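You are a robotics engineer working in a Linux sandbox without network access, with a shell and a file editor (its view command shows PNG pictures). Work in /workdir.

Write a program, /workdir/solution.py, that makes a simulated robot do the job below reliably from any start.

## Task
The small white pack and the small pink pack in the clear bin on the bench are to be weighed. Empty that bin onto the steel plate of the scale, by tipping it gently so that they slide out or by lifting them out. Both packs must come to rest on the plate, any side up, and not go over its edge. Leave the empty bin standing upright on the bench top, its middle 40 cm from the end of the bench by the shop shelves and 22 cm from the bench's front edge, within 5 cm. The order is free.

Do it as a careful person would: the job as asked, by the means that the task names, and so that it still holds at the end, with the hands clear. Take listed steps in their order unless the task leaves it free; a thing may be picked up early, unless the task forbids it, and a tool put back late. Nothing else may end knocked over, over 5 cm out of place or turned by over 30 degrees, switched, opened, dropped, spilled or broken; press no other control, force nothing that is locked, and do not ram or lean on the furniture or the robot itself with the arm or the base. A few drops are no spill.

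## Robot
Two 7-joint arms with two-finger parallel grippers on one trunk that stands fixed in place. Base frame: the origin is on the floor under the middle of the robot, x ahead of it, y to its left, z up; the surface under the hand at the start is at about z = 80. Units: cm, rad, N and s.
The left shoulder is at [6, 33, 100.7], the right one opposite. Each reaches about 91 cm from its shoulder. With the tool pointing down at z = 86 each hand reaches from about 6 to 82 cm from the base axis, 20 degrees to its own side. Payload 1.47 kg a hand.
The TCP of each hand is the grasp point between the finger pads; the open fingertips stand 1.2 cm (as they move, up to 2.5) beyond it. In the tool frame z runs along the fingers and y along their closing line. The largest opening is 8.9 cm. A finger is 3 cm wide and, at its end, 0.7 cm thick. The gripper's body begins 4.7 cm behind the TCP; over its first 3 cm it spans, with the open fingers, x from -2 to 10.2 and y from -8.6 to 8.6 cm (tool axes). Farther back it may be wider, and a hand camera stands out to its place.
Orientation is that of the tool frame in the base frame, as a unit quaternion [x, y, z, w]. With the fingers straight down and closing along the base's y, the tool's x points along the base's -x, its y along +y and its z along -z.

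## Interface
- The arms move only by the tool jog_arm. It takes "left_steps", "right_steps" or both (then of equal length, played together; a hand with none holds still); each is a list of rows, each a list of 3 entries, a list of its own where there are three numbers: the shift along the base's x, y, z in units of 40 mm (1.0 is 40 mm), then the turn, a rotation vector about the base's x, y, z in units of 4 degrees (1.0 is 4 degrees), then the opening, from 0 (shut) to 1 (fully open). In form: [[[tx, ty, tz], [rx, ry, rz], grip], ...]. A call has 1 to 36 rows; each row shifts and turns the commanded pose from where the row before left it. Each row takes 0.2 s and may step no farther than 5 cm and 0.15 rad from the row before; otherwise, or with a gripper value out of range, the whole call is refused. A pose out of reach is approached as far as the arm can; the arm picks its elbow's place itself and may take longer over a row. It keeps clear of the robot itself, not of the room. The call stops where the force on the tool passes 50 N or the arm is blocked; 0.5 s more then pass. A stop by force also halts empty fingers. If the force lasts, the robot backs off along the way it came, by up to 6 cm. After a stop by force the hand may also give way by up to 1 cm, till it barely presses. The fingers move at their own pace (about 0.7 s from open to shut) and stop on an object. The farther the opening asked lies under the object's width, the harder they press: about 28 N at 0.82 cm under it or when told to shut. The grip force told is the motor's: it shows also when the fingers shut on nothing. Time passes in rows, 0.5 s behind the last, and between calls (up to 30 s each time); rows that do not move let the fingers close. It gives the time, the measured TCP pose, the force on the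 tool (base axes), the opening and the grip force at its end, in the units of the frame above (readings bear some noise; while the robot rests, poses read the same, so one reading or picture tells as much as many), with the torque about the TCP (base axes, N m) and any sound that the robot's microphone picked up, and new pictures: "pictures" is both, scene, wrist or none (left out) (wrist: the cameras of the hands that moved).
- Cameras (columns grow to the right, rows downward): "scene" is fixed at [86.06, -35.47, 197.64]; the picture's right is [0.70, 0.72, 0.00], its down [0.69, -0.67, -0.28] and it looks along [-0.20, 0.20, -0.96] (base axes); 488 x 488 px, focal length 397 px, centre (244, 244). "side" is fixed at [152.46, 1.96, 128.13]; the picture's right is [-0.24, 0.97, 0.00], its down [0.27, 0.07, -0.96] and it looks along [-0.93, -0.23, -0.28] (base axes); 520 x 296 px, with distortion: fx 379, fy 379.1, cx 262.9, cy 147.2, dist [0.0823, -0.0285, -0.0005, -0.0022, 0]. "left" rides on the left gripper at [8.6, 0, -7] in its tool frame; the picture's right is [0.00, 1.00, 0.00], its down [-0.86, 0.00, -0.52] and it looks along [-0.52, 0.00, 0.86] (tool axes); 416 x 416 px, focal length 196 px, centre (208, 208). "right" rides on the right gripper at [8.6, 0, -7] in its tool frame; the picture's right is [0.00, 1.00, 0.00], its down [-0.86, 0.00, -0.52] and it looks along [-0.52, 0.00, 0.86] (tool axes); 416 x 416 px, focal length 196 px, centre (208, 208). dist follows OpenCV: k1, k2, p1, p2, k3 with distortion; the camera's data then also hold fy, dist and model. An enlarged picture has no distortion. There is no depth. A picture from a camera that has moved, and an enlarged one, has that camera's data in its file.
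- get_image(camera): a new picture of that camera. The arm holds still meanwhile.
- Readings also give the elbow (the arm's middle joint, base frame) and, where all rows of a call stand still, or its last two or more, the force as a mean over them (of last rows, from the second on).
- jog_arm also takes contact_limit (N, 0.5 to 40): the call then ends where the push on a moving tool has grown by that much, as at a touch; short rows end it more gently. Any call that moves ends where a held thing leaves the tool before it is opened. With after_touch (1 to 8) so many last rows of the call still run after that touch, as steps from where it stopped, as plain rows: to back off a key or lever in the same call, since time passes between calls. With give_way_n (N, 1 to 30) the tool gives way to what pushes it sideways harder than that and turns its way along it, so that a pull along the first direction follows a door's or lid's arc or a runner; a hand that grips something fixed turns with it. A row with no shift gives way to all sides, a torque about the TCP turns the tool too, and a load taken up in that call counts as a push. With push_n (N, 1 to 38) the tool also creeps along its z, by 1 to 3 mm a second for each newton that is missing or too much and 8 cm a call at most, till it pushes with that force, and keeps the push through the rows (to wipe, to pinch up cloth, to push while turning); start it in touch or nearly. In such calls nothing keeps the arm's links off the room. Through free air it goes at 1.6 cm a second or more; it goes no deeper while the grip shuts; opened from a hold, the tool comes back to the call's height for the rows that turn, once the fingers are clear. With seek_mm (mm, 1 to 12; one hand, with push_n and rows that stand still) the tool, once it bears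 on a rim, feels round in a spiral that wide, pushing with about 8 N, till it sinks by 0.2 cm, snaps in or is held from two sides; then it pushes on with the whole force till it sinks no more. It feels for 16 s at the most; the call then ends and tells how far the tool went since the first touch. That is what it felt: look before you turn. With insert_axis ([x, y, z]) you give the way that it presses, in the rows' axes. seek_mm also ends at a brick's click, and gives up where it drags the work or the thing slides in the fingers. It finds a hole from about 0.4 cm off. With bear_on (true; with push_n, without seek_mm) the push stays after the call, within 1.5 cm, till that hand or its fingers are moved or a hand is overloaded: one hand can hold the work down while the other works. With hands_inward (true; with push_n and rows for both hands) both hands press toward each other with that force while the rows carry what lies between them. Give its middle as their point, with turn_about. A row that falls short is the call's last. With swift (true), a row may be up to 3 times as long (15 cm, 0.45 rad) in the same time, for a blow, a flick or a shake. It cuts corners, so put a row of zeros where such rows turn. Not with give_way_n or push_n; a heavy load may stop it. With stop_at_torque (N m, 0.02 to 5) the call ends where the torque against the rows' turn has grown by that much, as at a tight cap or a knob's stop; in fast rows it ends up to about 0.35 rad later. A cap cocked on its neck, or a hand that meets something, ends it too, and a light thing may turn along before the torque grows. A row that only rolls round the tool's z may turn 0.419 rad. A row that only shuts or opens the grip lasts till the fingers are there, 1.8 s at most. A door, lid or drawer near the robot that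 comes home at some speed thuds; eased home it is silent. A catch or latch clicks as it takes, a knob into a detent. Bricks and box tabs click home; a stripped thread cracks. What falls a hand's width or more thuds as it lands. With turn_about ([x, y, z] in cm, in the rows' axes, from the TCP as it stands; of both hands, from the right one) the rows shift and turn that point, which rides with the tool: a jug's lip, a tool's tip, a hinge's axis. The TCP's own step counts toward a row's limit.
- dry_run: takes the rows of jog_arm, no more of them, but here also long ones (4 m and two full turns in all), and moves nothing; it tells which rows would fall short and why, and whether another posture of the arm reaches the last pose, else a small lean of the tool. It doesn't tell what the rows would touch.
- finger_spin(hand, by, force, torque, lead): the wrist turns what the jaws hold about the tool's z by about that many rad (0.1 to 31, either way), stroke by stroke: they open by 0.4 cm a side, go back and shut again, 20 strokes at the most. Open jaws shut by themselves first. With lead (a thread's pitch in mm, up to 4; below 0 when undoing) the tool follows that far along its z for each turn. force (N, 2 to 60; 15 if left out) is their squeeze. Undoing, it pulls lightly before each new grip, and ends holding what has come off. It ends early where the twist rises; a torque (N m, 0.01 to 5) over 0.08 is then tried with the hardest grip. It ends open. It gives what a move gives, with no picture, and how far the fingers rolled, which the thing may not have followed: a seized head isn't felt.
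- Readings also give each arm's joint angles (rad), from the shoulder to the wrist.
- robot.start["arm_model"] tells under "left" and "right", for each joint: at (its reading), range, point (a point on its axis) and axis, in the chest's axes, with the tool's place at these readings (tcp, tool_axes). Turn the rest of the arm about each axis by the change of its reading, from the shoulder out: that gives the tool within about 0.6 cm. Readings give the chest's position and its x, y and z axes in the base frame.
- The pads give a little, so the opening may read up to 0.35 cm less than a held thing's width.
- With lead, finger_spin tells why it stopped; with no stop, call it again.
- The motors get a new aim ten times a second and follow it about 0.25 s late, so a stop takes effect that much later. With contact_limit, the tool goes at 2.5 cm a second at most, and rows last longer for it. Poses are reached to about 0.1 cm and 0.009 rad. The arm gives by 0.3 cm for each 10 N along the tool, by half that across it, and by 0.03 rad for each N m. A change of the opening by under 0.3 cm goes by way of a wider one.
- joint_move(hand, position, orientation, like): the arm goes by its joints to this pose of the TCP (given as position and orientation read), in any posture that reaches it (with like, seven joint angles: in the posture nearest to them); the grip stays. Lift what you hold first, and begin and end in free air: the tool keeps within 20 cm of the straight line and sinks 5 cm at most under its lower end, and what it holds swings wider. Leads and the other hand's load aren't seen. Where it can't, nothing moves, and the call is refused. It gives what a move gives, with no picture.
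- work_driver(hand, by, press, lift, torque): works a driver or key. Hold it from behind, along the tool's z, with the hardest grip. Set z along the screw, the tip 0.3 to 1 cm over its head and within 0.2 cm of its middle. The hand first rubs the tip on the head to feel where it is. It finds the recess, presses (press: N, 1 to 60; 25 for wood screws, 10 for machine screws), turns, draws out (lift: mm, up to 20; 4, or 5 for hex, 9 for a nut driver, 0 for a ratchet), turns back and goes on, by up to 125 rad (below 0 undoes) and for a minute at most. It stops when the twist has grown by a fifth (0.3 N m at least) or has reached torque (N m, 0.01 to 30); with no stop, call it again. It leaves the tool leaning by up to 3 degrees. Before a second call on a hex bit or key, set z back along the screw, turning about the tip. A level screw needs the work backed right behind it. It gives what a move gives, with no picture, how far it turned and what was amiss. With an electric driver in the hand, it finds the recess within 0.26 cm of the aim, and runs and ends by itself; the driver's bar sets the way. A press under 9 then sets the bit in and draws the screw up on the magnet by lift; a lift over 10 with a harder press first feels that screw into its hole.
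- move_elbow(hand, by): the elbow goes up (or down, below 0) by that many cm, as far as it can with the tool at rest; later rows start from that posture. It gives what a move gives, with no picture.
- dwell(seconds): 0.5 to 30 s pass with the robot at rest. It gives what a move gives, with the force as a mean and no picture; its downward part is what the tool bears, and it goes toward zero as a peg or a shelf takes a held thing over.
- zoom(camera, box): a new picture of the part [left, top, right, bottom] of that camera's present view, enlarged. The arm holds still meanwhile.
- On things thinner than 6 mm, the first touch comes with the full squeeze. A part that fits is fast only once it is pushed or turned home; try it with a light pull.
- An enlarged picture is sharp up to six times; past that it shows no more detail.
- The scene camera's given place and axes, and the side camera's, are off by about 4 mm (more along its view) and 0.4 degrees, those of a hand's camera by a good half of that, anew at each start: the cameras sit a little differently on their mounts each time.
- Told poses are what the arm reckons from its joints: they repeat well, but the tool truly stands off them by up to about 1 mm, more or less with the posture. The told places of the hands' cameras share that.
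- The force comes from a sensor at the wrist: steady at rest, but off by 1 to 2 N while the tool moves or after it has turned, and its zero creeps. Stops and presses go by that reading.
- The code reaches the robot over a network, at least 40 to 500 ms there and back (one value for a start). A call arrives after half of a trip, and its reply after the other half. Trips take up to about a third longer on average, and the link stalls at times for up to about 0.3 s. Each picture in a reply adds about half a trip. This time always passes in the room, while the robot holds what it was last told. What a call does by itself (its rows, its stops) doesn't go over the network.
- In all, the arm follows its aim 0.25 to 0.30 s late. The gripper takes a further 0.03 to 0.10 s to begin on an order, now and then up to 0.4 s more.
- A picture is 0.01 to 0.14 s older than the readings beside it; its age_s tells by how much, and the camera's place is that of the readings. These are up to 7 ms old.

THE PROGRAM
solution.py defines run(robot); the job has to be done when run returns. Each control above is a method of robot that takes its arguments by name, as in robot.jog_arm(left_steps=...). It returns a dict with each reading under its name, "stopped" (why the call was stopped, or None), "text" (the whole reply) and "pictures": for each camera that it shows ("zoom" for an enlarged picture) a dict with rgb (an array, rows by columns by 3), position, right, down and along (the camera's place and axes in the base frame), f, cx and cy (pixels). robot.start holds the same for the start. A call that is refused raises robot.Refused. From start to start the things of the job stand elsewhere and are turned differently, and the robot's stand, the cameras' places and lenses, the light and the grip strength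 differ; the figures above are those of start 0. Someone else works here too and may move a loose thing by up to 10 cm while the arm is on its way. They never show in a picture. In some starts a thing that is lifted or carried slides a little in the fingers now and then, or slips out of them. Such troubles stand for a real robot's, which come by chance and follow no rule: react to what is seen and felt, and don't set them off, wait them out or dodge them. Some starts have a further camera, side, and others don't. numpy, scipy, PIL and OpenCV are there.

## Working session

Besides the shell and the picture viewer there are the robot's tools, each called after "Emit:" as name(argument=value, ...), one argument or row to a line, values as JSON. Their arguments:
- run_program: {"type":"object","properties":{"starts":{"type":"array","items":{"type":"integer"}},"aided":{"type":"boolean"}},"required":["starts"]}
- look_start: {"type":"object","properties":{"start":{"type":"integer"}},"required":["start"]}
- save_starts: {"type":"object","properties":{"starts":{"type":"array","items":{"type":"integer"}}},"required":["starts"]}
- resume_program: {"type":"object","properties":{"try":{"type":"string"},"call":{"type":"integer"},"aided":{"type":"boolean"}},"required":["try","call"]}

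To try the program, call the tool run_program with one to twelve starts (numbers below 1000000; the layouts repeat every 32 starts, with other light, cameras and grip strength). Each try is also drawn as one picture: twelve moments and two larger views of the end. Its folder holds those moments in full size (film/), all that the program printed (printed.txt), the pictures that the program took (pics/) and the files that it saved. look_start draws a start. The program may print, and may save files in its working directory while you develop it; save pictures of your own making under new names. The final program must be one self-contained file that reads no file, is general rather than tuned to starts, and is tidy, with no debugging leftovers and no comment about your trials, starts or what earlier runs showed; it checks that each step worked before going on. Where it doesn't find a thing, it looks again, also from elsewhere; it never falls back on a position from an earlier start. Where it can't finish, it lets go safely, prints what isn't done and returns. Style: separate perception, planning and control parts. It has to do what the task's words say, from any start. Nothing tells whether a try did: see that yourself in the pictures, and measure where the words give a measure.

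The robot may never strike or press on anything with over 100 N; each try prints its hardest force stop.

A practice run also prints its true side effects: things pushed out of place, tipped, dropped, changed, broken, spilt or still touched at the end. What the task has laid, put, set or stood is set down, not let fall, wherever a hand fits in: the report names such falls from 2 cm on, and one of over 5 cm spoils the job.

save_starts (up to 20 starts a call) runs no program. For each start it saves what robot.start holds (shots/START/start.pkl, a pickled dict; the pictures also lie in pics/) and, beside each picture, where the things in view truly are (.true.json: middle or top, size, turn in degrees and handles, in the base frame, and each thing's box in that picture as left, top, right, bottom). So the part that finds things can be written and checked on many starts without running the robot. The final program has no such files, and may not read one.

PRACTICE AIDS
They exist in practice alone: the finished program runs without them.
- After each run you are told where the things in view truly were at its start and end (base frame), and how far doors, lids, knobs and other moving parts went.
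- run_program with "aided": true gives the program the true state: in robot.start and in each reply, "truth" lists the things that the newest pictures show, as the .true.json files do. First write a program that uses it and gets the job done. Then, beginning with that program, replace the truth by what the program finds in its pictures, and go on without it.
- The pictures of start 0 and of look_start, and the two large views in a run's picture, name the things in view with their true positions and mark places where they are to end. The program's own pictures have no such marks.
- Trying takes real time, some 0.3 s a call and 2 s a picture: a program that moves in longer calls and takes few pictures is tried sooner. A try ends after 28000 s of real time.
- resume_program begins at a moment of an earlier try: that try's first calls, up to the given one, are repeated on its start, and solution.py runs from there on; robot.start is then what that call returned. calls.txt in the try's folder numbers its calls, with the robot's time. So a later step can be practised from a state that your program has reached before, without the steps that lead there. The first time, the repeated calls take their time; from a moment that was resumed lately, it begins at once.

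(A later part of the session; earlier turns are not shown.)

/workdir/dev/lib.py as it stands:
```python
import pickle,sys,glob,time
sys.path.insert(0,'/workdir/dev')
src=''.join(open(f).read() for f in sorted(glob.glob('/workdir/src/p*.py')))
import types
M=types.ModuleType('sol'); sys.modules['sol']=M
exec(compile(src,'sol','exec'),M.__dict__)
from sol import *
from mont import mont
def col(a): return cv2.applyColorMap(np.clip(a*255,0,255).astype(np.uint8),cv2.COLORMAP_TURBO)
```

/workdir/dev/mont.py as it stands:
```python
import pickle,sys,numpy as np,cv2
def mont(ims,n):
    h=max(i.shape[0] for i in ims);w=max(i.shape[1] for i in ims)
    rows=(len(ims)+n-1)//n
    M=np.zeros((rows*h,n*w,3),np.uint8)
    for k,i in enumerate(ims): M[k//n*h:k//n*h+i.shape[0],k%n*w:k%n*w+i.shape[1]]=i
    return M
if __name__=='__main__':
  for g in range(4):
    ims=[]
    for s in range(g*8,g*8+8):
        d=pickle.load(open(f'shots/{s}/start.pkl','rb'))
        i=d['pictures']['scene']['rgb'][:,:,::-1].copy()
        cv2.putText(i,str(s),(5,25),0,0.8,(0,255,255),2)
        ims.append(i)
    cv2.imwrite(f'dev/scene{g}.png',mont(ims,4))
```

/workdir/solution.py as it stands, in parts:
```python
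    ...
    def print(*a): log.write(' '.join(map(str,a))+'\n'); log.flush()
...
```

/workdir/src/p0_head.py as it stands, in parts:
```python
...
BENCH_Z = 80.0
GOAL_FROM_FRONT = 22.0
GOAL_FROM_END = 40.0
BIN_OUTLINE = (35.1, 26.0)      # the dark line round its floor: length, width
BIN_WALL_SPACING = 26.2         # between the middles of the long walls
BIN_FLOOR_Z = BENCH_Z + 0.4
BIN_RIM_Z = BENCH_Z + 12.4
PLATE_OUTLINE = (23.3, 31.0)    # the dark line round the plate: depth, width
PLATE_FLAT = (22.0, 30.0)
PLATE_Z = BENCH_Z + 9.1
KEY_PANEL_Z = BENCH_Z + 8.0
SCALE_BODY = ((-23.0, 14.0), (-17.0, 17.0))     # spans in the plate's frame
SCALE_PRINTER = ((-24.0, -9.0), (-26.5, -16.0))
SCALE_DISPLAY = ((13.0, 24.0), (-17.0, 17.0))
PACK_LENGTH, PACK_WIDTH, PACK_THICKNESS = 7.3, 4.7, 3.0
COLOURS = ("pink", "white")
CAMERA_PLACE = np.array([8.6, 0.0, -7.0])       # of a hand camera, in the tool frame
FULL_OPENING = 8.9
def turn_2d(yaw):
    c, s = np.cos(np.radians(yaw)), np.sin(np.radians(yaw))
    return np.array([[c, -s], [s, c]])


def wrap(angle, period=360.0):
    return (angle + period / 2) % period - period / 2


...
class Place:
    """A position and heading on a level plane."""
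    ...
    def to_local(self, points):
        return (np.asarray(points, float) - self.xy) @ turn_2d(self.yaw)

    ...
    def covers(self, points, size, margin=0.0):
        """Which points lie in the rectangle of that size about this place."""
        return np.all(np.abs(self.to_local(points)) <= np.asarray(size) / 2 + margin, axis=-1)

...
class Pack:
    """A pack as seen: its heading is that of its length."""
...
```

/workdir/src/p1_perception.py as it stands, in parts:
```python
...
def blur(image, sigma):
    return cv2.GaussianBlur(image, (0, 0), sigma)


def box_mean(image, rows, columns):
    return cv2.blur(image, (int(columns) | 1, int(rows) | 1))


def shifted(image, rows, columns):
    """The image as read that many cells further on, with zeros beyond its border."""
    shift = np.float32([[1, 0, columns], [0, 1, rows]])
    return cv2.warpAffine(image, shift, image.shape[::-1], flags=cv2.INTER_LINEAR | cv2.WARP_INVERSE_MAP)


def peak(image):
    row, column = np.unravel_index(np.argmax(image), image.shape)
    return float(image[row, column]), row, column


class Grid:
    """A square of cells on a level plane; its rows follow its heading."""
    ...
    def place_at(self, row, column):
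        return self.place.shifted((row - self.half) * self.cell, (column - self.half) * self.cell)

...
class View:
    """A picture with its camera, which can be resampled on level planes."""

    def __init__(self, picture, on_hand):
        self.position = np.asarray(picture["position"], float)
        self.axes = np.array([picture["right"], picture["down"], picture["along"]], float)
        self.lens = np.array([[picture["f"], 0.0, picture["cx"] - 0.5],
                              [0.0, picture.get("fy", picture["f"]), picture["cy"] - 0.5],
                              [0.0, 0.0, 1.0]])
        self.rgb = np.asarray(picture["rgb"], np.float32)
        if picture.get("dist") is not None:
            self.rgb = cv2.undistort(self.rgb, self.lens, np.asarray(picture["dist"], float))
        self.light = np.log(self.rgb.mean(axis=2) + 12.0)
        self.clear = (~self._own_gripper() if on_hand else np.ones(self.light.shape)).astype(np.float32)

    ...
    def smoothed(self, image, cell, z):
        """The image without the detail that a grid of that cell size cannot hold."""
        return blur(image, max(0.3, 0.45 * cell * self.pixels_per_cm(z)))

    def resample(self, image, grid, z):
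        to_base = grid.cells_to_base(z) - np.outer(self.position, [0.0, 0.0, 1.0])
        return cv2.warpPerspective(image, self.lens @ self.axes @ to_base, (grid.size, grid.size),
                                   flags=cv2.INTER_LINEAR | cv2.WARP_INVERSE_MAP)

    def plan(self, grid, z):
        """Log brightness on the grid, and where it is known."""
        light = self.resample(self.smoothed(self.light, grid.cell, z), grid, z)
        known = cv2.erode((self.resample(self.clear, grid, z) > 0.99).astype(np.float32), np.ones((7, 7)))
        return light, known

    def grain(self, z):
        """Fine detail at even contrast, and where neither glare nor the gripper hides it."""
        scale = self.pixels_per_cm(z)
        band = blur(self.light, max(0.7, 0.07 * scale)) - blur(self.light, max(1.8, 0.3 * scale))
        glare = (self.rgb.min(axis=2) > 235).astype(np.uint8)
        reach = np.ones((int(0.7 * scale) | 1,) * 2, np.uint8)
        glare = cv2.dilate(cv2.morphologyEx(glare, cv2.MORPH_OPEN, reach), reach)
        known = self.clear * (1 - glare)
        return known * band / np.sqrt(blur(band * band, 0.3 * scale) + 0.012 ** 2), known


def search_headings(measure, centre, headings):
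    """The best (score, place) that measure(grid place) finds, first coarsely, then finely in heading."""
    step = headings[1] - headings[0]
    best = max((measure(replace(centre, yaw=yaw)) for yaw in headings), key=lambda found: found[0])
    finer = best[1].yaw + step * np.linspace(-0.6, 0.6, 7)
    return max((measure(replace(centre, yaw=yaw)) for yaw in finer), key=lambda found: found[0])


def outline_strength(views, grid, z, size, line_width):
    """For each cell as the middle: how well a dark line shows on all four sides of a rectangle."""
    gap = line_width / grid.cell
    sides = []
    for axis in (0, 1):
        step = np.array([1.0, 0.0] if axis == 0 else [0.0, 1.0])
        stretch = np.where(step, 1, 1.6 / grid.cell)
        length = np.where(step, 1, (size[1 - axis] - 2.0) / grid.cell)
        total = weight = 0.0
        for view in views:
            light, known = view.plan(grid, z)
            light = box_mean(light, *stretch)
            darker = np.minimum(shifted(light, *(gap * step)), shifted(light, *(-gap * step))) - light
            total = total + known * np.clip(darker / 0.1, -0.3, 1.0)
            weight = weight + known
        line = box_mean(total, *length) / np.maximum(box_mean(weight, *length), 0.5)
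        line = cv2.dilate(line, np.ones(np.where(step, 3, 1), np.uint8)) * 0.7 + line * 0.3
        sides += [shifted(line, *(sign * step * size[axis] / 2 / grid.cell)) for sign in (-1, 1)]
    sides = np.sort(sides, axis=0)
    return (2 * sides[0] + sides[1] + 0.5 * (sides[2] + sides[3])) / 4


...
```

View /workdir/dev/o.png

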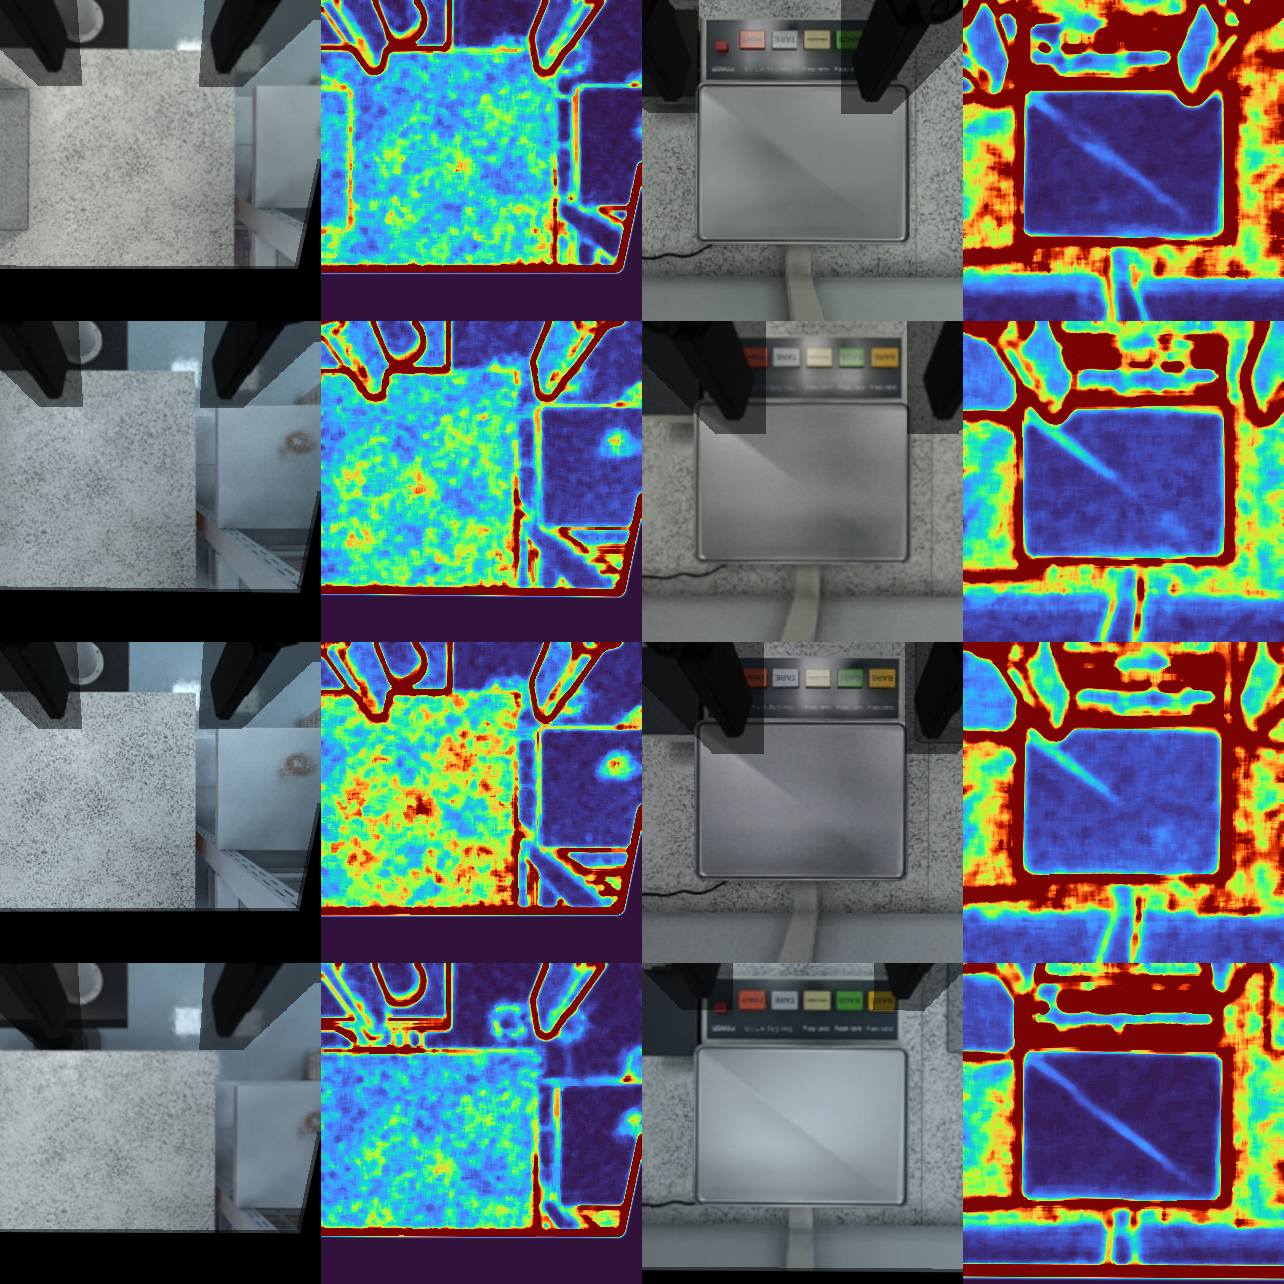

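```bash
cd /workdir; python3 - <<'E'
s=open('src/p1_perception.py').read()
s=s[:s.index("def outline_strength")]
s+='''def along_sides(maps, known, grid, size):
    """For each cell as the middle of a rectangle: the mean along each side, the weakest side first.

    maps holds one weighted image for the sides that cross the rows' way and one for the other two.
    """
    sides = []
    for axis, step in enumerate(np.eye(2)):
        length = np.where(step, 1, (size[1 - axis] - 2.0) / grid.cell)
        line = box_mean(maps[axis], *length) / np.maximum(box_mean(known, *length), 0.5)
        line = 0.5 * (line + cv2.dilate(line, np.ones(np.where(step, 3, 1), np.uint8)))
        sides += [shifted(line, *(sign * step * size[axis] / 2 / grid.cell)) for sign in (-1, 1)]
    return np.sort(sides, axis=0)


def dark_outline(views, grid, z, size, line_width):
    """For each cell as the middle of a rectangle: how well a dark line shows on all four of its sides."""
    lines, weight = [0.0, 0.0], 0.0
    for view in views:
        light, known = view.plan(grid, z)
        weight = weight + known
        for axis, step in enumerate(np.eye(2)):
            streaks = box_mean(light, *np.where(step, 1, 1.6 / grid.cell))
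            gap = step * line_width / grid.cell
            darker = np.minimum(shifted(streaks, *gap), shifted(streaks, *-gap)) - streaks
            lines[axis] = lines[axis] + known * np.clip(darker / 0.1, -0.3, 1.0)
    return np.tensordot([0.4, 0.3, 0.15, 0.15], along_sides(lines, weight, grid, size), axes=1)


def find_bin(views, near, radius, headings):
    """(score, place) of the bin, by the dark line round its floor."""
    def measure(place):
        grid = Grid(place, radius + 19.0, 0.2)
        score, row, column = peak(dark_outline(views, grid, BENCH_Z + 0.3, BIN_OUTLINE, 0.6))
        return score, grid.place_at(row, column)
    return search_headings(measure, near, headings)


def find_plate(views, near, radius, headings):
    """(score, place) of the scale's plate: a dark outline round a smooth inside."""
    def measure(place):
        grid = Grid(place, radius + 17.0, 0.25)
        smooth = weight = 0.0
        for view in views:
            light, known = view.plan(grid, PLATE_Z)
            detail = box_mean(np.abs(blur(light, 0.7) - blur(light, 1.8)), 3, 3)
            smooth, weight = smooth + known * np.clip(2.0 - detail / 0.008, 0.0, 1.0), weight + known
        border = along_sides([smooth, smooth], weight, grid, np.array(PLATE_OUTLINE) - 4.0)[0]
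        outline = dark_outline(views, grid, PLATE_Z + 0.2, PLATE_OUTLINE, 0.8)
        score, row, column = peak(outline * np.clip(border / 0.7, 0.0, 1.0))
        return score, grid.place_at(row, column)
    return search_headings(measure, near, headings)


class Stereo:
    """Compares the fine detail of views that one hand took from nearby places."""

    def __init__(self, views, grid, z):
        self.views, self.grid = views, grid
        grains = [view.grain(z) for view in views]
        self.grains = [np.dstack([view.smoothed(grain, grid.cell, z), known]) for view, (grain, known) in zip(views, grains)]
        self.planes = {}

    def agreement(self, z, window):
        """Per pair of views: the correlation on the plane at that height, and where both views see it."""
        key = round(z, 2), window
        if key not in self.planes:
            seen = [view.resample(grain, self.grid, z) for view, grain in zip(self.views, self.grains)]
            sigma = window / self.grid.cell
            power = [blur(s[..., 0] ** 2, sigma) + 0.04 for s in seen]
            pairs = list(combinations(range(len(seen)), 2))
            known = np.array([seen[a][..., 1] * seen[b][..., 1] for a, b in pairs])
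            match = [blur(seen[a][..., 0] * seen[b][..., 0], sigma) / np.sqrt(power[a] * power[b]) for a, b in pairs]
            self.planes[key] = known * match, known
        return self.planes[key]

    def all_agree(self, z, window=0.2):
        match, known = self.agreement(z, window)
        return match.sum(axis=0) / np.maximum(known.sum(axis=0), 1.0)

    def any_agree(self, z, window=0.2):
        return self.agreement(z, window)[0].max(axis=0)

    def bench_level(self):
        """The height at which the bench top appears; the camera's mounting error moves it a little."""
        heights = BENCH_Z + np.arange(-2.0, 2.01, 0.2)
        return float(max(heights, key=lambda z: np.mean(np.maximum(self.all_agree(z, 0.5), 0.0) ** 2)))


def find_bench_corner(views, near, radius, headings):
    """(score, place) of the bench's front left corner: where the surface at the bench's height ends two ways."""
    level = Stereo(views, Grid(near, radius, 0.25), BENCH_Z).bench_level()

    def measure(place):
        grid = Grid(place, radius, 0.25)
        stereo = Stereo(views, grid, BENCH_Z)
        known = stereo.agreement(level, 0.5)[1].max(axis=0)
        bench = known * np.clip(stereo.all_agree(level, 0.5) / 0.6, 0.0, 1.0)
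        depth, length = 2.5 / grid.cell, 24.0 / grid.cell

        def share(image, size, offset):
            return shifted(box_mean(image, *size) / np.maximum(box_mean(known, *size), 0.3), *offset)
        front = (share(bench, (depth, length), (depth / 2, -length / 2))
                 * share(known - bench, (depth, length), (-depth / 2, -length / 2)))
        end = (share(bench, (length, depth), (length / 2, -depth / 2))
               * share(known - bench, (length, depth), (length / 2, depth / 2)))
        score, row, column = peak(np.sqrt(np.maximum(front * end, 0.0)))
        return score, grid.place_at(row, column)
    return search_headings(measure, near, headings)


def pack_shapes(cell, heading):
    """For a pack lying flat and on edge: (width, height, the mask of its surface at each height)."""
    steps = np.arange(-round(4.6 / cell), round(4.6 / cell) + 1) * cell
    points = np.stack(np.meshgrid(steps, steps, indexing="ij"), axis=-1)
    along, across = np.abs(np.moveaxis(points @ turn_2d(heading), -1, 0))

    def within(value, limit):
        return np.clip((limit - value) / cell + 0.5, 0.0, 1.0).astype(np.float32)
    sides = within(across, PACK_WIDTH / 2)
    top, shoulder, whole = (within(along, limit) * sides for limit in (1.9, 2.7, PACK_LENGTH / 2))
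    flat = {PACK_THICKNESS - 0.1: top, PACK_THICKNESS - 0.7: shoulder - top, PACK_THICKNESS / 2: whole - shoulder}
    lens = within(across, np.interp(along, (1.6, 3.3), (PACK_THICKNESS / 2, 0.2))) * within(along, PACK_LENGTH / 2)
    return (PACK_WIDTH, PACK_THICKNESS, flat), (PACK_THICKNESS, PACK_WIDTH, {PACK_WIDTH - 0.3: lens})


def pack_candidates(stereo, foot_z, ground_z, allowed, count):
    """The places where the shape of a pack, resting at foot_z, explains the views better than the bare ground."""
    cell = 2 * stereo.grid.cell

    def halved(image):
        return np.ascontiguousarray(blur(image.astype(np.float32), 0.8)[::2, ::2])
    ground = halved(np.maximum(stereo.any_agree(ground_z), 0.0))
    surface = {height: halved(np.max([stereo.all_agree(foot_z + height + slack) for slack in (-0.25, 0.25)], axis=0))
               for _, _, masks in pack_shapes(cell, 0.0) for height in masks}
    fits, scores = [], []
    for heading in np.arange(-90.0, 90.0, 5.0):
        for width, height, masks in pack_shapes(cell, heading):
            gain = sum(cv2.filter2D(surface[z] - ground, -1, mask, borderType=cv2.BORDER_CONSTANT) for z, mask in masks.items())
            scores.append(gain * cell ** 2 / (PACK_LENGTH * PACK_WIDTH))
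            fits.append((heading, width, height))
    best, which = np.max(scores, axis=0), np.argmax(scores, axis=0)
    best[~allowed[::2, ::2]] = -1.0
    found = []
    for _ in range(count):
        score, row, column = peak(best)
        heading, width, height = fits[which[row, column]]
        place = stereo.grid.place_at(2 * row, 2 * column)
        found.append(Pack("", replace(place, yaw=place.yaw + heading), width, foot_z, foot_z + height, score))
        cv2.circle(best, (int(column), int(row)), int(4.2 / cell), -1.0, -1)
    return found
'''
open('src/p1_perception.py','w').write(s)
E
cat > dev/e2.py <<'E'
from lib import *
sets=[]
for d in sorted(glob.glob('runs/008_*')):
    P=pickle.load(open(d+'/rec.pkl','rb'))
    L=[(t,p,T) for t,c,p,T in P if t in('pack_right','bin_right','plate_right')]
    for i in range(0,len(L),3): sets.append((d[5:]+L[i][0][:4],[View(p,True) for t,p,T in L[i:i+3]],L[i+2][2]))
for d in sorted(glob.glob('runs/00[56]_*')):
    P=pickle.load(open(d+'/rec.pkl','rb'))
    L=[(t,p,T) for t,c,p,T in P if t in('bin0','bin1','bin2')]
    for i in range(0,3,3): sets.append((d[5:]+'wide',[View(p,True) for t,p,T in L[i:i+3]],L[i+2][2]))
ims=[]
for name,V,T in sets:
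    t0=time.time()
    v=V[2]; z=v.position[2]-(30 if 'wide' not in name else 38)
    d=v.axes.T@np.linalg.inv(v.lens)@[208,208,1]; c=v.position+d*(z-v.position[2])/d[2]
    onplate=z>86
    g=Grid(Place(c[0],c[1]),11 if 'pack' in name else 22,0.125)
    st=Stereo(V,g,z)
    if not onplate: lev=st.bench_level()-80
    foot=89.1 if onplate else 80.3
    C=pack_candidates(st,foot+lev,(89.1 if onplate else 80)+lev,np.ones((g.size,g.size),bool),4)
    out='%s lev %.1f'%(name,lev)
    for p in C:
        m=None
        for n in('milk biscuit pack','peach biscuit pack'):
            t=T[n]
            if np.linalg.norm(p.place.xy-t['centre'][:2])<3: m=t
        if m: out+=' | %s %.2f d(%.1f %.1f %.0f) h%.1f/%.1f'%(m['name'][0],p.score,*(p.place.xy-m['centre'][:2]),wrap(p.place.yaw-m['yaw']-90,180),p.top_z-p.foot_z,np.diff(m['foot_top_z'])[0])
        else: out+=' | x %.2f'%p.score
    print(out,'%.1fs'%(time.time()-t0))
E
python3 dev/e2.py; sed -i "/corner '/d" dev/e1.py; python3 dev/e1.py | cut -c1-130 | awk 'NR<10 || NR%3==0'
```

```text
008_start101bin_ lev -0.2 | m 0.28 d(0.1 0.2 0) h3.0/3.0 | p 0.17 d(0.1 0.2 -5) h3.0/3.0 | x 0.05 | x 0.02 1.0s
008_start101pack lev -0.2 | p 0.31 d(-0.1 -0.1 -3) h3.0/3.0 | x -0.01 | x -0.01 | x -0.03 0.4s
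008_start101bin_ lev -0.4 | m 0.30 d(0.1 0.2 0) h3.0/3.0 | p 0.12 d(0.2 0.2 7) h3.0/3.0 | x 0.05 | x 0.03 0.8s
008_start101pack lev -0.4 | p 0.26 d(0.2 -0.1 -1) h3.0/3.0 | x -0.00 | x -0.00 | x -0.00 0.3s
008_start101pack lev -0.4 | m 0.08 d(0.3 0.2 -13) h4.7/4.7 | x -0.03 | x -0.03 | x -0.05 0.4s
008_start101bin_ lev -0.4 | x 0.06 | m 0.03 d(-0.2 0.3 -3) h4.7/4.7 | x 0.02 | x 0.02 0.8s
008_start101pack lev -0.4 | m 0.30 d(0.5 -0.1 -1) h3.0/3.0 | x -0.00 | x -0.01 | x -0.02 0.4s
008_start101pack lev -0.4 | m 0.30 d(-0.1 -0.3 -3) h3.0/3.0 | p 0.07 d(-0.2 -0.6 -11) h3.0/3.0 | x -0.00 | x -0.01 0.3s
008_start101plat lev -0.4 | m 0.24 d(0.2 -0.1 -88) h3.0/3.0 | p 0.20 d(-0.2 -0.4 9) h3.0/3.0 | x 0.08 | x 0.08 0.5s
008_start54bin_ lev 0.0 | m 0.28 d(0.1 0.4 0) h3.0/3.0 | p 0.15 d(0.3 0.4 0) h3.0/3.0 | x 0.05 | x 0.03 0.8s
008_start54pack lev -0.2 | p 0.39 d(-0.1 0.3 2) h3.0/3.0 | m 0.15 d(0.1 0.5 0) h3.0/3.0 | x -0.00 | x -0.01 0.4s
008_start54bin_ lev -0.2 | m 0.30 d(0.1 0.4 0) h3.0/3.0 | p 0.24 d(0.2 0.2 -3) h3.0/3.0 | x 0.03 | x 0.03 0.8s
008_start54pack lev -0.2 | p 0.25 d(0.1 0.5 2) h3.0/3.0 | x -0.00 | x -0.00 | x -0.00 0.3s
008_start54pack lev 0.0 | m 0.32 d(-0.1 0.3 1) h3.0/3.0 | x -0.00 | x -0.01 | x -0.03 0.4s
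008_start54bin_ lev -0.2 | m 0.31 d(-0.2 0.6 1) h3.0/3.0 | x 0.04 | x 0.02 | x 0.01 0.8s
008_start54pack lev -0.2 | m 0.34 d(0.3 0.4 -1) h3.0/3.0 | x -0.00 | x -0.00 | x -0.03 0.4s
008_start54pack lev -0.2 | m 0.26 d(0.5 0.8 6) h3.0/3.0 | p 0.12 d(0.1 -0.0 -9) h3.0/3.0 | x -0.00 | x -0.00 0.3s
008_start54plat lev -0.2 | m 0.24 d(0.2 0.4 1) h3.0/3.0 | p 0.22 d(0.3 0.6 6) h3.0/3.0 | x 0.14 | x 0.05 0.5s
005_start0wide lev -0.2 | p 0.12 d(-0.5 -0.2 0) h3.0/3.0 | m 0.06 d(0.5 0.3 5) h3.0/3.0 | x 0.05 | x 0.02 0.8s
006_start1wide lev 0.0 | m 0.20 d(0.2 0.6 0) h3.0/3.0 | p 0.13 d(-0.3 0.3 0) h3.0/3.0 | x 0.03 | x 0.03 0.7s
006_start10wide lev 0.2 | m 0.18 d(0.0 0.6 0) h3.0/3.0 | p 0.15 d(-0.2 -0.2 5) h3.0/3.0 | x 0.02 | x 0.01 0.8s
006_start13wide lev -0.2 | m 0.22 d(0.2 0.3 0) h3.0/3.0 | p 0.20 d(-0.3 0.3 0) h3.0/3.0 | x 0.03 | x 0.03 0.8s
006_start15wide lev -0.2 | p 0.17 d(-0.3 0.0 0) h3.0/3.0 | m 0.11 d(0.2 -0.2 10) h3.0/3.0 | x 0.03 | x 0.03 0.8s
006_start22wide lev 0.2 | m 0.13 d(1.1 0.2 -85) h3.0/3.0 | p 0.09 d(-0.4 0.2 5) h3.0/3.0 | x 0.05 | x 0.03 0.8s
006_start27wide lev 0.0 | p 0.22 d(-0.5 0.1 0) h3.0/3.0 | m 0.18 d(-0.3 0.1 0) h3.0/3.0 | x 0.04 | x 0.04 0.8s
006_start30wide lev -0.6 | p 0.17 d(-0.5 -0.1 -5) h3.0/3.0 | m 0.13 d(-0.0 0.4 -10) h3.0/3.0 | x 0.03 | x 0.01 0.8s
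006_start4wide lev -0.6 | p 0.13 d(-0.3 0.2 0) h3.0/3.0 | m 0.12 d(0.2 1.0 0) h3.0/3.0 | x 0.05 | x 0.05 0.8s
005_start0  plate 0.64   0.0  -0.2   0.0 |0.62   0.0  -0.2   0.6 | bin 0.77   0.1  -0.2   0.0 |0.99   0.1  -0.2   0.0 |0.66   0.0 
006_start1  plate 0.75   0.5   0.0   0.0 |0.51  -0.2   0.2   0.0 | bin 0.78   0.1   0.2  -0.6 |0.80   0.1   0.4  -0.6 |0.57   0.0 
006_start10  plate 0.66   0.0  -0.2   0.0 |0.59   0.0  -0.2   0.0 | bin 0.81   0.1  -0.2   0.0 |0.79  -0.0  -0.0  -0.6 |0.61   0.0
006_start13  plate 0.60   0.0   0.0   0.0 |0.60   0.0   0.2   0.0 | bin 0.80   0.0   0.2   0.0 |0.80  -0.1   0.1  -0.6 |0.64   0.0
006_start15  plate 0.66   0.0  -0.2   0.0 |0.72   0.0  -0.2   0.0 | bin 0.85   0.0  -0.1   0.0 |0.81   0.2  -0.0   0.6 |0.62   0.0
006_start22  plate 0.63   0.2   0.0   0.0 |0.60   0.2   0.0   0.0 | bin 0.70   0.2   0.1   0.0 |0.70   0.0   0.4  -0.6 |0.45   0.2
006_start27  plate 0.84   0.0   0.0   0.0 |0.73  -0.0  -0.2   0.6 | bin 0.84  -0.2   0.0   0.0 |0.83  -0.2  -0.1   0.6 |0.59   0.0
006_start30  plate 0.72  -0.3  -0.0  -0.6 |0.64  -0.3   0.2  -0.6 | bin 0.65  -0.4  -0.1  -0.6 |0.79  -0.2  -0.2   0.0 |0.37   0.0
006_start4  plate 0.54   0.2  -0.1  -0.6 |0.53  -0.1   0.1  -1.8 | bin 0.73   0.2   0.0  -0.6 |0.77   0.2   0.2  -0.6 |0.52   0.2 
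2 0.73  -0.2  -0.6   0.6 | 0.89  -0.8  -0.5   0.6 | 0.35   0.0  -0.0   0.0 | 6.3s
5 0.52  -0.2  -0.1   0.6 | 0.89  -0.6  -0.0   0.6 | 0.57   0.0  -0.4   0.0 | 4.8s
8 0.27   1.6   0.9  -3.0 | 0.76   0.5   0.9   0.6 | 0.60  -0.2   0.3   0.0 | 6.3s
11 0.80   0.5  -1.2   0.0 | 0.93   0.2  -1.0   0.0 | 0.50   0.0   0.2   0.0 | 7.2s
14 0.81   0.2  -0.8   0.0 | 0.76   0.4  -0.5  -0.6 | 0.41  -0.2  -0.4   0.0 | 6.2s
17 0.50  -0.1  -0.1  -0.6 | 0.66   0.5  -0.3  -0.6 | 0.72  -0.2   0.0   0.0 | 6.3s
20 0.66   0.8   0.0   0.0 | 0.83   0.4   0.3   0.0 | 0.47   0.4   0.1   0.0 | 5.8s
23 0.52   1.3  -0.2   0.6 | 0.98   1.0   0.0   0.0 | 0.87  -0.2   0.2   0.0 | 5.8s
26 0.67  -0.5  -0.2   0.0 | 0.82  -1.4  -0.3   0.0 | 0.53  -0.2  -0.1   0.0 | 5.1s
29 0.39   0.3   0.6  -0.6 | 0.87  -0.3   0.8   0.0 | 0.51  -0.0  -0.4   0.6 | 4.3s
```

```bash
cd /workdir; python3 - <<'E'
s=open('src/p1_perception.py').read()
s=s[:s.index("def pack_candidates")]
s=s.replace('''    def grain(self, z):''','''    def tints(self, grid, z):
        """Log red and log blue over green on the grid, with the camera's colour cast taken out."""
        levels = np.log(self.smoothed(self.rgb, 3 * grid.cell, z) + 12.0)
        tints = levels[..., [0, 2]] - levels[..., [1]]
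        return self.resample(np.ascontiguousarray(tints - np.median(tints[self.clear > 0], axis=0)), grid, z)

    def grain(self, z):''')
s+='''def pinkness(views, grid, z):
    tints = np.median([view.tints(grid, z) for view in views], axis=0)
    return np.clip(np.minimum(tints[..., 0] / 0.2, tints[..., 1] / 0.08) - 0.4, 0.0, 1.0)


def colour_of(pack, views):
    """The name of the pack that has this one's colour, or None if it has neither's."""
    grid = Grid(pack.place, 7.0, 0.2)
    z = pack.top_z - 0.7
    inside = pack.place.covers(grid.points(), (PACK_LENGTH, pack.width), -0.5)
    if pinkness(views, grid, z)[inside].mean() > 0.25:
        return "pink"
    light = np.median([view.plan(grid, z)[0] for view in views], axis=0)
    tint = np.abs(np.median([view.tints(grid, z) for view in views], axis=0)).max(axis=-1)
    usual = np.median([np.median(view.light[view.clear > 0]) for view in views])
    return "white" if np.median(light[inside]) > usual - 0.55 and np.median(tint[inside]) < 0.2 else None


def pack_candidates(stereo, foot_z, ground_z, allowed, count):
    """The places where the shape of a pack, resting at foot_z, explains the views better than the bare ground."""
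    cell = 2 * stereo.grid.cell

    def halved(image):
        return np.ascontiguousarray(blur(image.astype(np.float32), 0.8)[::2, ::2])

    def best_of(agree, z, slack):
        return halved(np.max([agree(z + offset) for offset in slack], axis=0))
    ground = np.maximum(best_of(stereo.any_agree, ground_z, (-0.12, 0.12)), 0.0)
    pink = 0.4 * halved(pinkness(stereo.views, stereo.grid, foot_z + 2.0))
    gains = {height: best_of(stereo.all_agree, foot_z + height, (-0.25, 0.25)) + pink - ground
             for _, _, masks in pack_shapes(cell, 0.0) for height in masks}
    fits, scores = [], []
    for heading in np.arange(-90.0, 90.0, 5.0):
        for width, height, masks in pack_shapes(cell, heading):
            total = sum(cv2.filter2D(gains[z], -1, mask, borderType=cv2.BORDER_CONSTANT) for z, mask in masks.items())
            scores.append(total * cell ** 2 / (PACK_LENGTH * PACK_WIDTH))
            fits.append((heading, width, height))
    best, which = np.max(scores, axis=0), np.argmax(scores, axis=0)
    best[~allowed[::2, ::2]] = -1.0
    found = []
    for _ in range(count):
        score, row, column = peak(best)
        heading, width, height = fits[which[row, column]]
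        place = stereo.grid.place_at(2 * row, 2 * column)
        found.append(Pack("", replace(place, yaw=place.yaw + heading), width, foot_z, foot_z + height, score))
        cv2.circle(best, (int(column), int(row)), int(4.2 / cell), -1.0, -1)
    return found


def find_packs(views, near, radius, layout, least_score):
    """The packs on any level of the layout within that radius, the surest first."""
    grid = Grid(near, radius, 0.125)
    stereo = Stereo(views, grid, layout.support(near.xy))
    support = layout.support(grid.points())
    found = []
    for foot_z, ground_z in ((BENCH_Z + 0.2, BENCH_Z), (KEY_PANEL_Z + 0.2, KEY_PANEL_Z), (PLATE_Z, PLATE_Z)):
        allowed = np.abs(support - foot_z) < 0.5
        if allowed.any():
            found += pack_candidates(stereo, foot_z, ground_z, allowed, 4)
    packs = []
    for pack in sorted(found, key=lambda p: -p.score):
        if pack.score >= least_score and all(pack.place.distance(other.place) > 4.0 for other in packs):
            foot_z = float(layout.support(pack.place.xy))
            packs.append(replace(pack, colour=colour_of(pack, views), foot_z=foot_z, top_z=pack.top_z - pack.foot_z + foot_z))
    return [pack for pack in packs if pack.colour]
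'''
s=s.replace('''def find_bench_corner(views, near, radius, headings):''','''def bench_shows_at(views, place):
    stereo = Stereo(views, Grid(place, 4.0, 0.25), BENCH_Z)
    return np.mean(stereo.all_agree(stereo.bench_level(), 0.5)) > 0.3


def find_bench_corner(views, near, radius, headings):''')
s=s.replace('''    def __init__(self, picture, on_hand):
        self.position = np.asarray(picture["position"], float)''','''    def __init__(self, picture, on_hand, height_error=0.0):
        self.position = np.asarray(picture["position"], float) - [0.0, 0.0, height_error]''')
open('src/p1_perception.py','w').write(s)
E
cat >> src/p0_head.py <<'E'

@dataclass(frozen=True)
class Block:
    """An obstacle: an upright box from the bench up to a height."""
    place: Place
    size: tuple
    top_z: float

    @classmethod
    def spanning(cls, frame, spans, top_z):
        return cls(frame.shifted(*np.mean(spans, axis=1)), tuple(np.ptp(spans, axis=1)), top_z)

    def distance(self, points):
        beyond = np.column_stack([np.abs(self.place.to_local(points[:, :2])) - np.asarray(self.size) / 2,
                                  points[:, 2] - self.top_z])
        return np.linalg.norm(np.maximum(beyond, 0.0), axis=1) + np.minimum(beyond.max(axis=1), 0.0)


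class Layout:
    """Where the things were last seen."""

    def __init__(self):
        self.corner = None      # the bench's front corner by the shelves
        self.plate = None
        self.bin = None
        self.packs = {}

    @property
    def bin_goal(self):
        return self.corner.shifted(GOAL_FROM_FRONT, -GOAL_FROM_END)

    def support(self, points):
        """The height at which a pack rests at these points."""
        body = Block.spanning(self.plate, SCALE_BODY, KEY_PANEL_Z)
        return np.select([self.plate.covers(points, PLATE_OUTLINE), body.place.covers(points, body.size, -0.5),
                          self.bin.covers(points, BIN_OUTLINE)], [PLATE_Z, KEY_PANEL_Z, BIN_FLOOR_Z], BENCH_Z)

    def on_plate(self, colour):
        pack = self.packs.get(colour)
        return pack is not None and bool(self.plate.covers(pack.corners, PLATE_FLAT, -1.0).all())

    def in_bin(self, colour):
        return colour in self.packs and bool(self.bin.covers(self.packs[colour].place.xy, BIN_OUTLINE))

    def obstacles(self, but=None):
        length, width = BIN_OUTLINE
        walls = [Block(self.bin.shifted(0.0, side * width / 2), (length + 0.6, 0.6), BIN_RIM_Z) for side in (-1, 1)]
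        walls += [Block(self.bin.shifted(end * length / 2, 0.0), (0.6, width + 0.6), BIN_RIM_Z) for end in (-1, 1)]
        scale = [Block.spanning(self.plate, SCALE_BODY, PLATE_Z), Block.spanning(self.plate, SCALE_PRINTER, PLATE_Z + 1.0),
                 Block.spanning(self.plate, SCALE_DISPLAY, BENCH_Z + 39.0)]
        packs = [Block(pack.place, (PACK_LENGTH, pack.width), pack.top_z) for colour, pack in self.packs.items() if colour != but]
        return walls + scale + packs


@dataclass(frozen=True)
class Pose:
    """A tool pose. The camera stands out along the heading; with lean, the fingers point that way too."""
    x: float
    y: float
    z: float
    yaw: float
    lean: float

    @classmethod
    def placing(cls, tool_point, at, yaw, lean):
        """The pose that brings this point of the tool to that point of the base frame."""
        return cls(*(np.asarray(at, float) - cls(0.0, 0.0, 0.0, yaw, lean).to_base(tool_point)), yaw, lean)

    @property
    def position(self):
        return np.array([self.x, self.y, self.z])

    @property
    def rotation(self):
        return Rotation.from_euler("ZYX", [self.yaw, -self.lean, 180.0], degrees=True)

    @property
    def vector(self):
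        return np.array([self.x, self.y, self.z, self.yaw, self.lean])

    def to_base(self, points):
        return self.rotation.apply(points) + self.position

    def at_height(self, z):
        return replace(self, z=z)

E
cat > src/p2_planning.py <<'E'

# ======================================================================================
# Planning
# ======================================================================================

VIEW_LEAN = 25.0
PAD_POINT = np.array([0.0, 0.0, 1.0])       # the point between the pads that comes to a pack's middle
TRAVEL_Z = BIN_RIM_Z + 6.0
RIM_GRIP_Z = BIN_RIM_Z - 2.2
BIN_LIFT = 1.8


class Reach:
    """What one arm reaches, from the lengths in its model."""

    def __init__(self, model, chest):
        joints = np.array(model["point"], float)
        tool_z = np.array(model["tool_axes"], float)[2]
        to_tool = np.array(model["tcp"], float) - joints[5]
        self.shoulder = joints[1] + chest
        self.stretch = np.linalg.norm(joints[3] - joints[1]) + np.linalg.norm(joints[5] - joints[3])
        self.hand_length = abs(to_tool @ tool_z)
        self.wrist_offset = np.linalg.norm(np.cross(to_tool, tool_z))

    def bearing(self, x, y):
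        return float(np.degrees(np.arctan2(y - self.shoulder[1], x - self.shoulder[0])))

    def unwound(self, place):
        """The heading, counted from the middle of the last joint's range."""
        bearing = self.bearing(place.x, place.y)
        return bearing + wrap(place.yaw - bearing)

    def reaches(self, pose):
        tool_z = pose.rotation.apply([0.0, 0.0, 1.0])
        wrist = pose.position - self.hand_length * tool_z - self.shoulder
        span = np.hypot(wrist @ tool_z, np.linalg.norm(np.cross(wrist, tool_z)) - self.wrist_offset)
        return 22.0 < span < self.stretch - 1.5 and abs(pose.yaw - self.bearing(pose.x, pose.y)) < 150.0


def fingertip(opening):
    """How far the fingers end beyond the TCP."""
    return 2.5 - 1.3 * (opening / FULL_OPENING) ** 2.8


def gripper_points(opening):
    """Points on the surface of the fingers, their links, the body and the camera, in the tool frame."""
    half, tip = opening / 2, fingertip(opening)
    knuckle = 5.6 + 3.0 * opening / FULL_OPENING
    boxes = [((-2.3, 2.3), (-5.5, 5.5), (-8.0, -4.7)), ((-3.9, 3.9), (-6.0, 6.0), (-17.0, -8.0)),
             ((-6.0, -3.9), (-2.2, 2.2), (-15.2, -10.2)), ((-4.5, 4.5), (-6.0, 4.5), (-24.0, -17.0)),
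             ((7.0, 10.3), (-1.7, 1.7), (-10.0, -5.6)), ((10.3, 11.2), (-1.7, 1.7), (-10.0, -7.0)),
             ((3.9, 7.0), (-0.6, 0.6), (-13.0, -9.0))]
    for side in (-1, 1):
        boxes += [((-1.6, 1.6), (side * half, side * (half + 1.0)), (tip - 3.0, tip)),
                  ((-1.6, 1.6), (side * half, side * (half + 2.4)), (-4.7, tip - 3.0)),
                  ((-1.2, 1.2), (side * half, side * knuckle), (-9.5, -4.7))]
    points = []
    for box in boxes:
        steps = [np.linspace(a, b, int(abs(b - a) / 0.9) + 2) for a, b in box]
        lattice = np.stack(np.meshgrid(*steps), axis=-1).reshape(-1, 3)
        points.append(lattice[np.isclose(lattice[:, :, None], np.array(box)).any(axis=(1, 2))])
    return np.vstack(points)


def clearance(points, obstacles):
    return min(float(block.distance(points).min()) for block in obstacles)


def view_poses(reach, place, z, height, look):
    """Three poses from which the hand's camera sees the place from above; each further look uses others."""
    offsets = np.array([(-5.0, -4.5), (-5.0, 4.5), (3.0, 0.0)]) @ turn_2d(50.0 * look).T
    middle = place.xy - [height / 8 + 2.0 * (look % 2), 0.0]
    inward = (reach.shoulder[:2] + [35.0, 0.0] - middle) / 20
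    for steps in range(21):
        poses = [Pose.placing(CAMERA_PLACE, [*(middle + steps * inward + offset), z + height], 0.0, VIEW_LEAN)
                 for offset in offsets]
        if all(reach.reaches(pose) for pose in poses):
            break
    return [pose.at_height(max(pose.z, TRAVEL_Z)) for pose in poses]


def zoom_box(pose, place, z, radius, picture):
    """The square of the hand camera's picture that holds the place with that radius round it."""
    right, down, along = pose.rotation.apply([[0.0, 1.0, 0.0], [-0.856, 0.0, -0.517], [-0.517, 0.0, 0.856]])
    ray = np.array([place.x, place.y, z]) - pose.to_base(CAMERA_PLACE)
    middle = np.array([picture["cx"], picture["cy"]]) + picture["f"] * np.array([ray @ right, ray @ down]) / (ray @ along)
    size = np.array(np.shape(picture["rgb"])[1::-1])
    half = min(picture["f"] * radius / (ray @ along), size.min() / 2 - 1.0)
    middle = np.clip(middle, half + 0.5, size - half - 0.5)
    return [round(float(value), 1) for value in (*(middle - half), *(middle + half))]


@dataclass(frozen=True)
class Grasp:
    pose: Pose
    span: float         # of the pack between the fingers
    opening: float      # on the way down
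    hang: float         # how far the pack's underside lies below the TCP


def plan_grasp(pack, layout, reach, attempt=0):
    """The grasp with the most room round the hand, preferably across the pack and leaning as at the plate."""
    obstacles = [block for block in layout.obstacles(but=pack.colour) if block.top_z > pack.foot_z + 1.5]
    ways = [(turn, pack.width, pack.width + slack, cost) for turn in (0.0, 180.0) for slack, cost in ((3.0, 0.0), (1.8, 0.4))]
    ways += [(turn, PACK_LENGTH, FULL_OPENING, 1.0) for turn in (-90.0, 90.0)]
    options = []
    for turn, span, opening, way_cost in ways:
        points = gripper_points(opening)
        shifts = (0.0, -1.0, 1.0, -2.0, 2.0) if span < PACK_LENGTH else (0.0, -1.0, 1.0)
        for twist, shift, lean in product((0.0, -15.0, 15.0), shifts, (20.0, 15.0, 10.0, 0.0, 30.0, -10.0, -20.0)):
            if twist and opening - span < 2.5:
                continue
            place = replace(pack.place, yaw=pack.place.yaw + turn).shifted(shift, 0.0)
            yaw = reach.unwound(replace(place, yaw=place.yaw + twist))
            hang = fingertip(span) * np.cos(np.radians(lean)) + 1.6 * abs(np.sin(np.radians(lean))) + 0.3
            pose = Pose.placing(PAD_POINT, [place.x, place.y, 0.0], yaw, lean).at_height(pack.foot_z + hang)
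            if not (reach.reaches(pose) and reach.reaches(pose.at_height(TRAVEL_Z))):
                continue
            room = clearance(pose.to_base(points), obstacles)
            cost = (way_cost + 0.3 * abs(shift) + 0.03 * abs(twist) + 0.03 * abs(lean - 17.0)
                    + 0.004 * abs(yaw - reach.bearing(place.x, place.y)) - 1.5 * min(room, 1.6))
            if room > 0.45:
                options.append((cost, Grasp(pose, span, opening, hang)))
    options.sort(key=lambda option: option[0])
    return options[min(3 * attempt, len(options) - 1)][1] if options else None


def plan_set_down(grasp, colour, layout, reach):
    """The pose that lays the held pack on a free part of the plate, well inside its edge and as level as can be."""
    obstacles = [block for block in layout.obstacles(but=colour) if block.top_z > PLATE_Z + 1.5]
    hand = gripper_points(min(grasp.span + 2.0, FULL_OPENING))
    other_is_there = any(layout.on_plate(other) for other in COLOURS if other != colour)
    wanted = np.array([-2.5, 5.5 if other_is_there else -5.0])
    options = []
    for spot, turn, tilt in product(product((-2.5, -4.0, -1.0, 1.5, 4.0), (-8.0, -5.0, -2.0, 2.0, 5.5, 8.0)),
                                    (0.0, -40.0, 40.0, -90.0, 90.0, -135.0, 135.0), (0.0, 5.0, 10.0, 15.0, 20.0, 30.0)):
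        cost = 0.3 * np.linalg.norm(spot - wanted) + 0.15 * tilt + 0.008 * abs(turn)
        options.append((cost, layout.plate.shifted(*spot), turn, tilt))
    for _, place, turn, tilt in sorted(options, key=lambda option: option[0]):
        pose = Pose.placing(PAD_POINT, [place.x, place.y, 0.0], place.yaw + turn, grasp.pose.lean + tilt)
        pose = pose.at_height(PLATE_Z + grasp.hang + PACK_LENGTH / 2 * np.sin(np.radians(tilt)))
        if not (reach.reaches(pose) and reach.reaches(pose.at_height(pose.z + 6.0))):
            continue
        middle = np.array([[place.x, place.y, PLATE_Z]])
        if clearance(pose.to_base(hand), obstacles) > 1.2 and clearance(middle, obstacles) > 5.5:
            return pose
    return None


def plan_carry(start, end, colour, layout):
    """A low way to above the set-down pose that comes in over the scale's side rather than over its keys."""
    corners = [start.vector, end.vector]
    local = layout.plate.to_local([start.x, start.y])
    if local[0] < -PLATE_OUTLINE[0] / 2 and local[1] > SCALE_BODY[1][1]:
        gate = np.array([*layout.plate.to_base([-8.0, SCALE_BODY[1][1] + 3.0]), *end.vector[2:]])
        corners.insert(1, gate)
    way = np.vstack([np.linspace(a, b, int(np.linalg.norm(b[:2] - a[:2])) + 2) for a, b in zip(corners, corners[1:])])
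    needed = np.full(len(way), PLATE_Z)
    for block in layout.obstacles(but=colour):
        if block.top_z < TRAVEL_Z:
            below = block.distance(np.column_stack([way[:, :2], np.full(len(way), block.top_z)])) < 6.0
            needed[below] = np.maximum(needed[below], block.top_z)
    run_up = np.linalg.norm(way[:, None, :2] - way[None, :, :2], axis=-1)
    way[:, 2] = np.max(needed[None, :] - 0.5 * run_up, axis=1) + (end.z - PLATE_Z) + 2.4
    return [Pose(*vector) for vector in way]


def rim_poses(bin_place, z, leans):
    """The poses of both hands astride the middles of the bin's long walls."""
    poses = {}
    for hand, side in (("left", 1), ("right", -1)):
        wall = bin_place.shifted(0.0, side * BIN_WALL_SPACING / 2)
        poses[hand] = Pose.placing(PAD_POINT, [wall.x, wall.y, 0.0], wall.yaw, leans[hand]).at_height(z)
    return poses


def plan_rim_leans(start, end, reaches):
    """For each hand the lean at which it reaches its wall at both places, or None."""
    leans = {}
    for hand, reach in reaches.items():
        for lean in (10.0, 20.0, 30.0, 40.0):
            if all(reach.reaches(rim_poses(place, z, dict.fromkeys(reaches, lean))[hand])
                   for place in (start, end) for z in (RIM_GRIP_Z, TRAVEL_Z)):
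                leans[hand] = lean
                break
    return leans if len(leans) == len(reaches) else None


def plan_bin_way(start, end, layout):
    """Places of the bin from start to end; it first leaves the scale sideways where it stands close to it."""
    corners = [start, end]
    side_gap = layout.plate.to_local(start.xy)[1] - BIN_OUTLINE[1] / 2 - SCALE_BODY[1][1]
    if side_gap < 5.0:
        corners.insert(1, Place(*(start.xy + turn_2d(layout.plate.yaw) @ [0.0, 5.0 - side_gap]), start.yaw))
    legs = [np.linspace([a.x, a.y, a.yaw], [b.x, b.y, b.yaw], 12) for a, b in zip(corners, corners[1:])]
    return [Place(*row) for row in np.vstack(legs)]

E
cat > dev/e3.py <<'E'
from lib import *
st=pickle.load(open('shots/0/start.pkl','rb'))
reach=Reach(st['arm_model']['right'],np.array(st['chest position'])); print(vars(reach))
L=Layout(); L.plate=Place(83,-49); L.bin=Place(55,4.5)
for b,pl in [((55,4.5),(83,-49)),((55,13.4),(83,-39)),((40.7,-7),(78,-44)),((45,16),(73,-39)),((65,13.4),(83,-39)),((55,23),(83,-39))]:
    L.bin=Place(*b); L.plate=Place(*pl)
    L.packs={'white':Pack('white',Place(b[0]-6,b[1]),4.7,80.4,83.4,1),'pink':Pack('pink',Place(b[0]+7,b[1]),4.7,80.4,83.4,1)}
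    for c in COLOURS:
        t0=time.time(); g=plan_grasp(L.packs[c],L,reach)
        if g is None: print(b,c,None); continue
        e=plan_set_down(g,c,L,reach); w=plan_carry(g.pose,e,c,L)
        print(b,c,g.pose.vector.round(1),g.opening,e.vector.round(1),all(reach.reaches(p) for p in w),round(w[0].z,1),round(w[-1].z,1),'%.1f'%(time.time()-t0))
        L.packs[c]=Pack(c,Place(e.x,e.y),4.7,89.1,92.1,1)
L.bin=Place(50,0); L.plate=Place(78,-44); rng=np.random.default_rng(0); n=0; bad=[]
while n<60:
    p=Pack('pink',Place(50+rng.uniform(-16,16),rng.uniform(-12,12),rng.uniform(-90,90)),4.7,80.4,83.4,1)
    if not L.bin.covers(p.corners,BIN_OUTLINE,-0.2).all(): continue
    n+=1; L.packs={'pink':p}; g=plan_grasp(p,L,reach)
    if g is None: bad.append((round(p.place.x-50,1),round(p.place.y,1),round(p.place.yaw)))
print(len(bad),bad)
E
python3 dev/e3.py
```

```text
{'shoulder': array([  6.01, -32.98, 100.7 ]), 'stretch': np.float64(64.89217115693853), 'hand_length': np.float64(24.679505), 'wrist_offset': np.float64(7.598517374839977)}
(55, 4.5) pink [61.7  4.5 83.3 -0.  15. ] 7.7 [ 78.7 -54.   92.3   0.   20. ] True 94.7 94.7 0.4
(55, 4.5) white [48.7  4.5 83.3  0.  15. ] 7.7 [ 78.7 -43.5  92.    0.   15. ] True 94.4 94.4 0.7
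(55, 13.4) pink [61.7 13.4 83.4 -0.  20. ] 7.7 [ 80.2 -44.   92.1   0.   20. ] True 94.5 94.5 0.2
(55, 13.4) white [48.7 13.4 83.3 -0.  15. ] 7.7 [ 78.7 -33.5  92.    0.   15. ] True 94.4 94.4 0.5
(40.7, -7) pink [47.4 -7.  83.3  0.  15. ] 7.7 [ 75.2 -49.   92.    0.   15. ] True 94.8 94.4 0.8
(40.7, -7) white [34.4 -7.  83.3 -0.  15. ] 7.7 [ 75.2 -38.5  92.    0.   15. ] True 94.4 94.4 0.8
(45, 16) pink [51.7 16.  83.3  0.  15. ] 7.7 [ 70.2 -44.   92.    0.   15. ] True 94.4 94.4 0.6
(45, 16) white [38.7 16.  83.3 -0.  15. ] 7.7 [ 70.2 -33.5  92.    0.   15. ] True 94.4 94.4 0.9
(65, 13.4) pink [70.5 13.3 83.5 15.  30. ] 7.7 [ 80.  -44.   92.2   0.   30. ] True 94.6 94.6 0.1
(65, 13.4) white [58.7 13.4 83.3 -0.  15. ] 7.7 [ 78.7 -33.5  92.    0.   15. ] True 94.4 94.4 0.4
(55, 23) pink [60.5 22.9 83.5 15.  30. ] 7.7 [ 80.  -44.   92.2   0.   30. ] True 94.6 94.6 0.1
(55, 23) white [48.7 23.  83.3 -0.  15. ] 7.7 [ 78.7 -33.5  92.    0.   15. ] True 94.4 94.4 0.4
5 [(13.9, 7.6, -90), (-10.4, 8.7, 7), (12.5, -6.5, 22), (-13.9, 8.2, -78), (12.4, -6.6, -68)]
```

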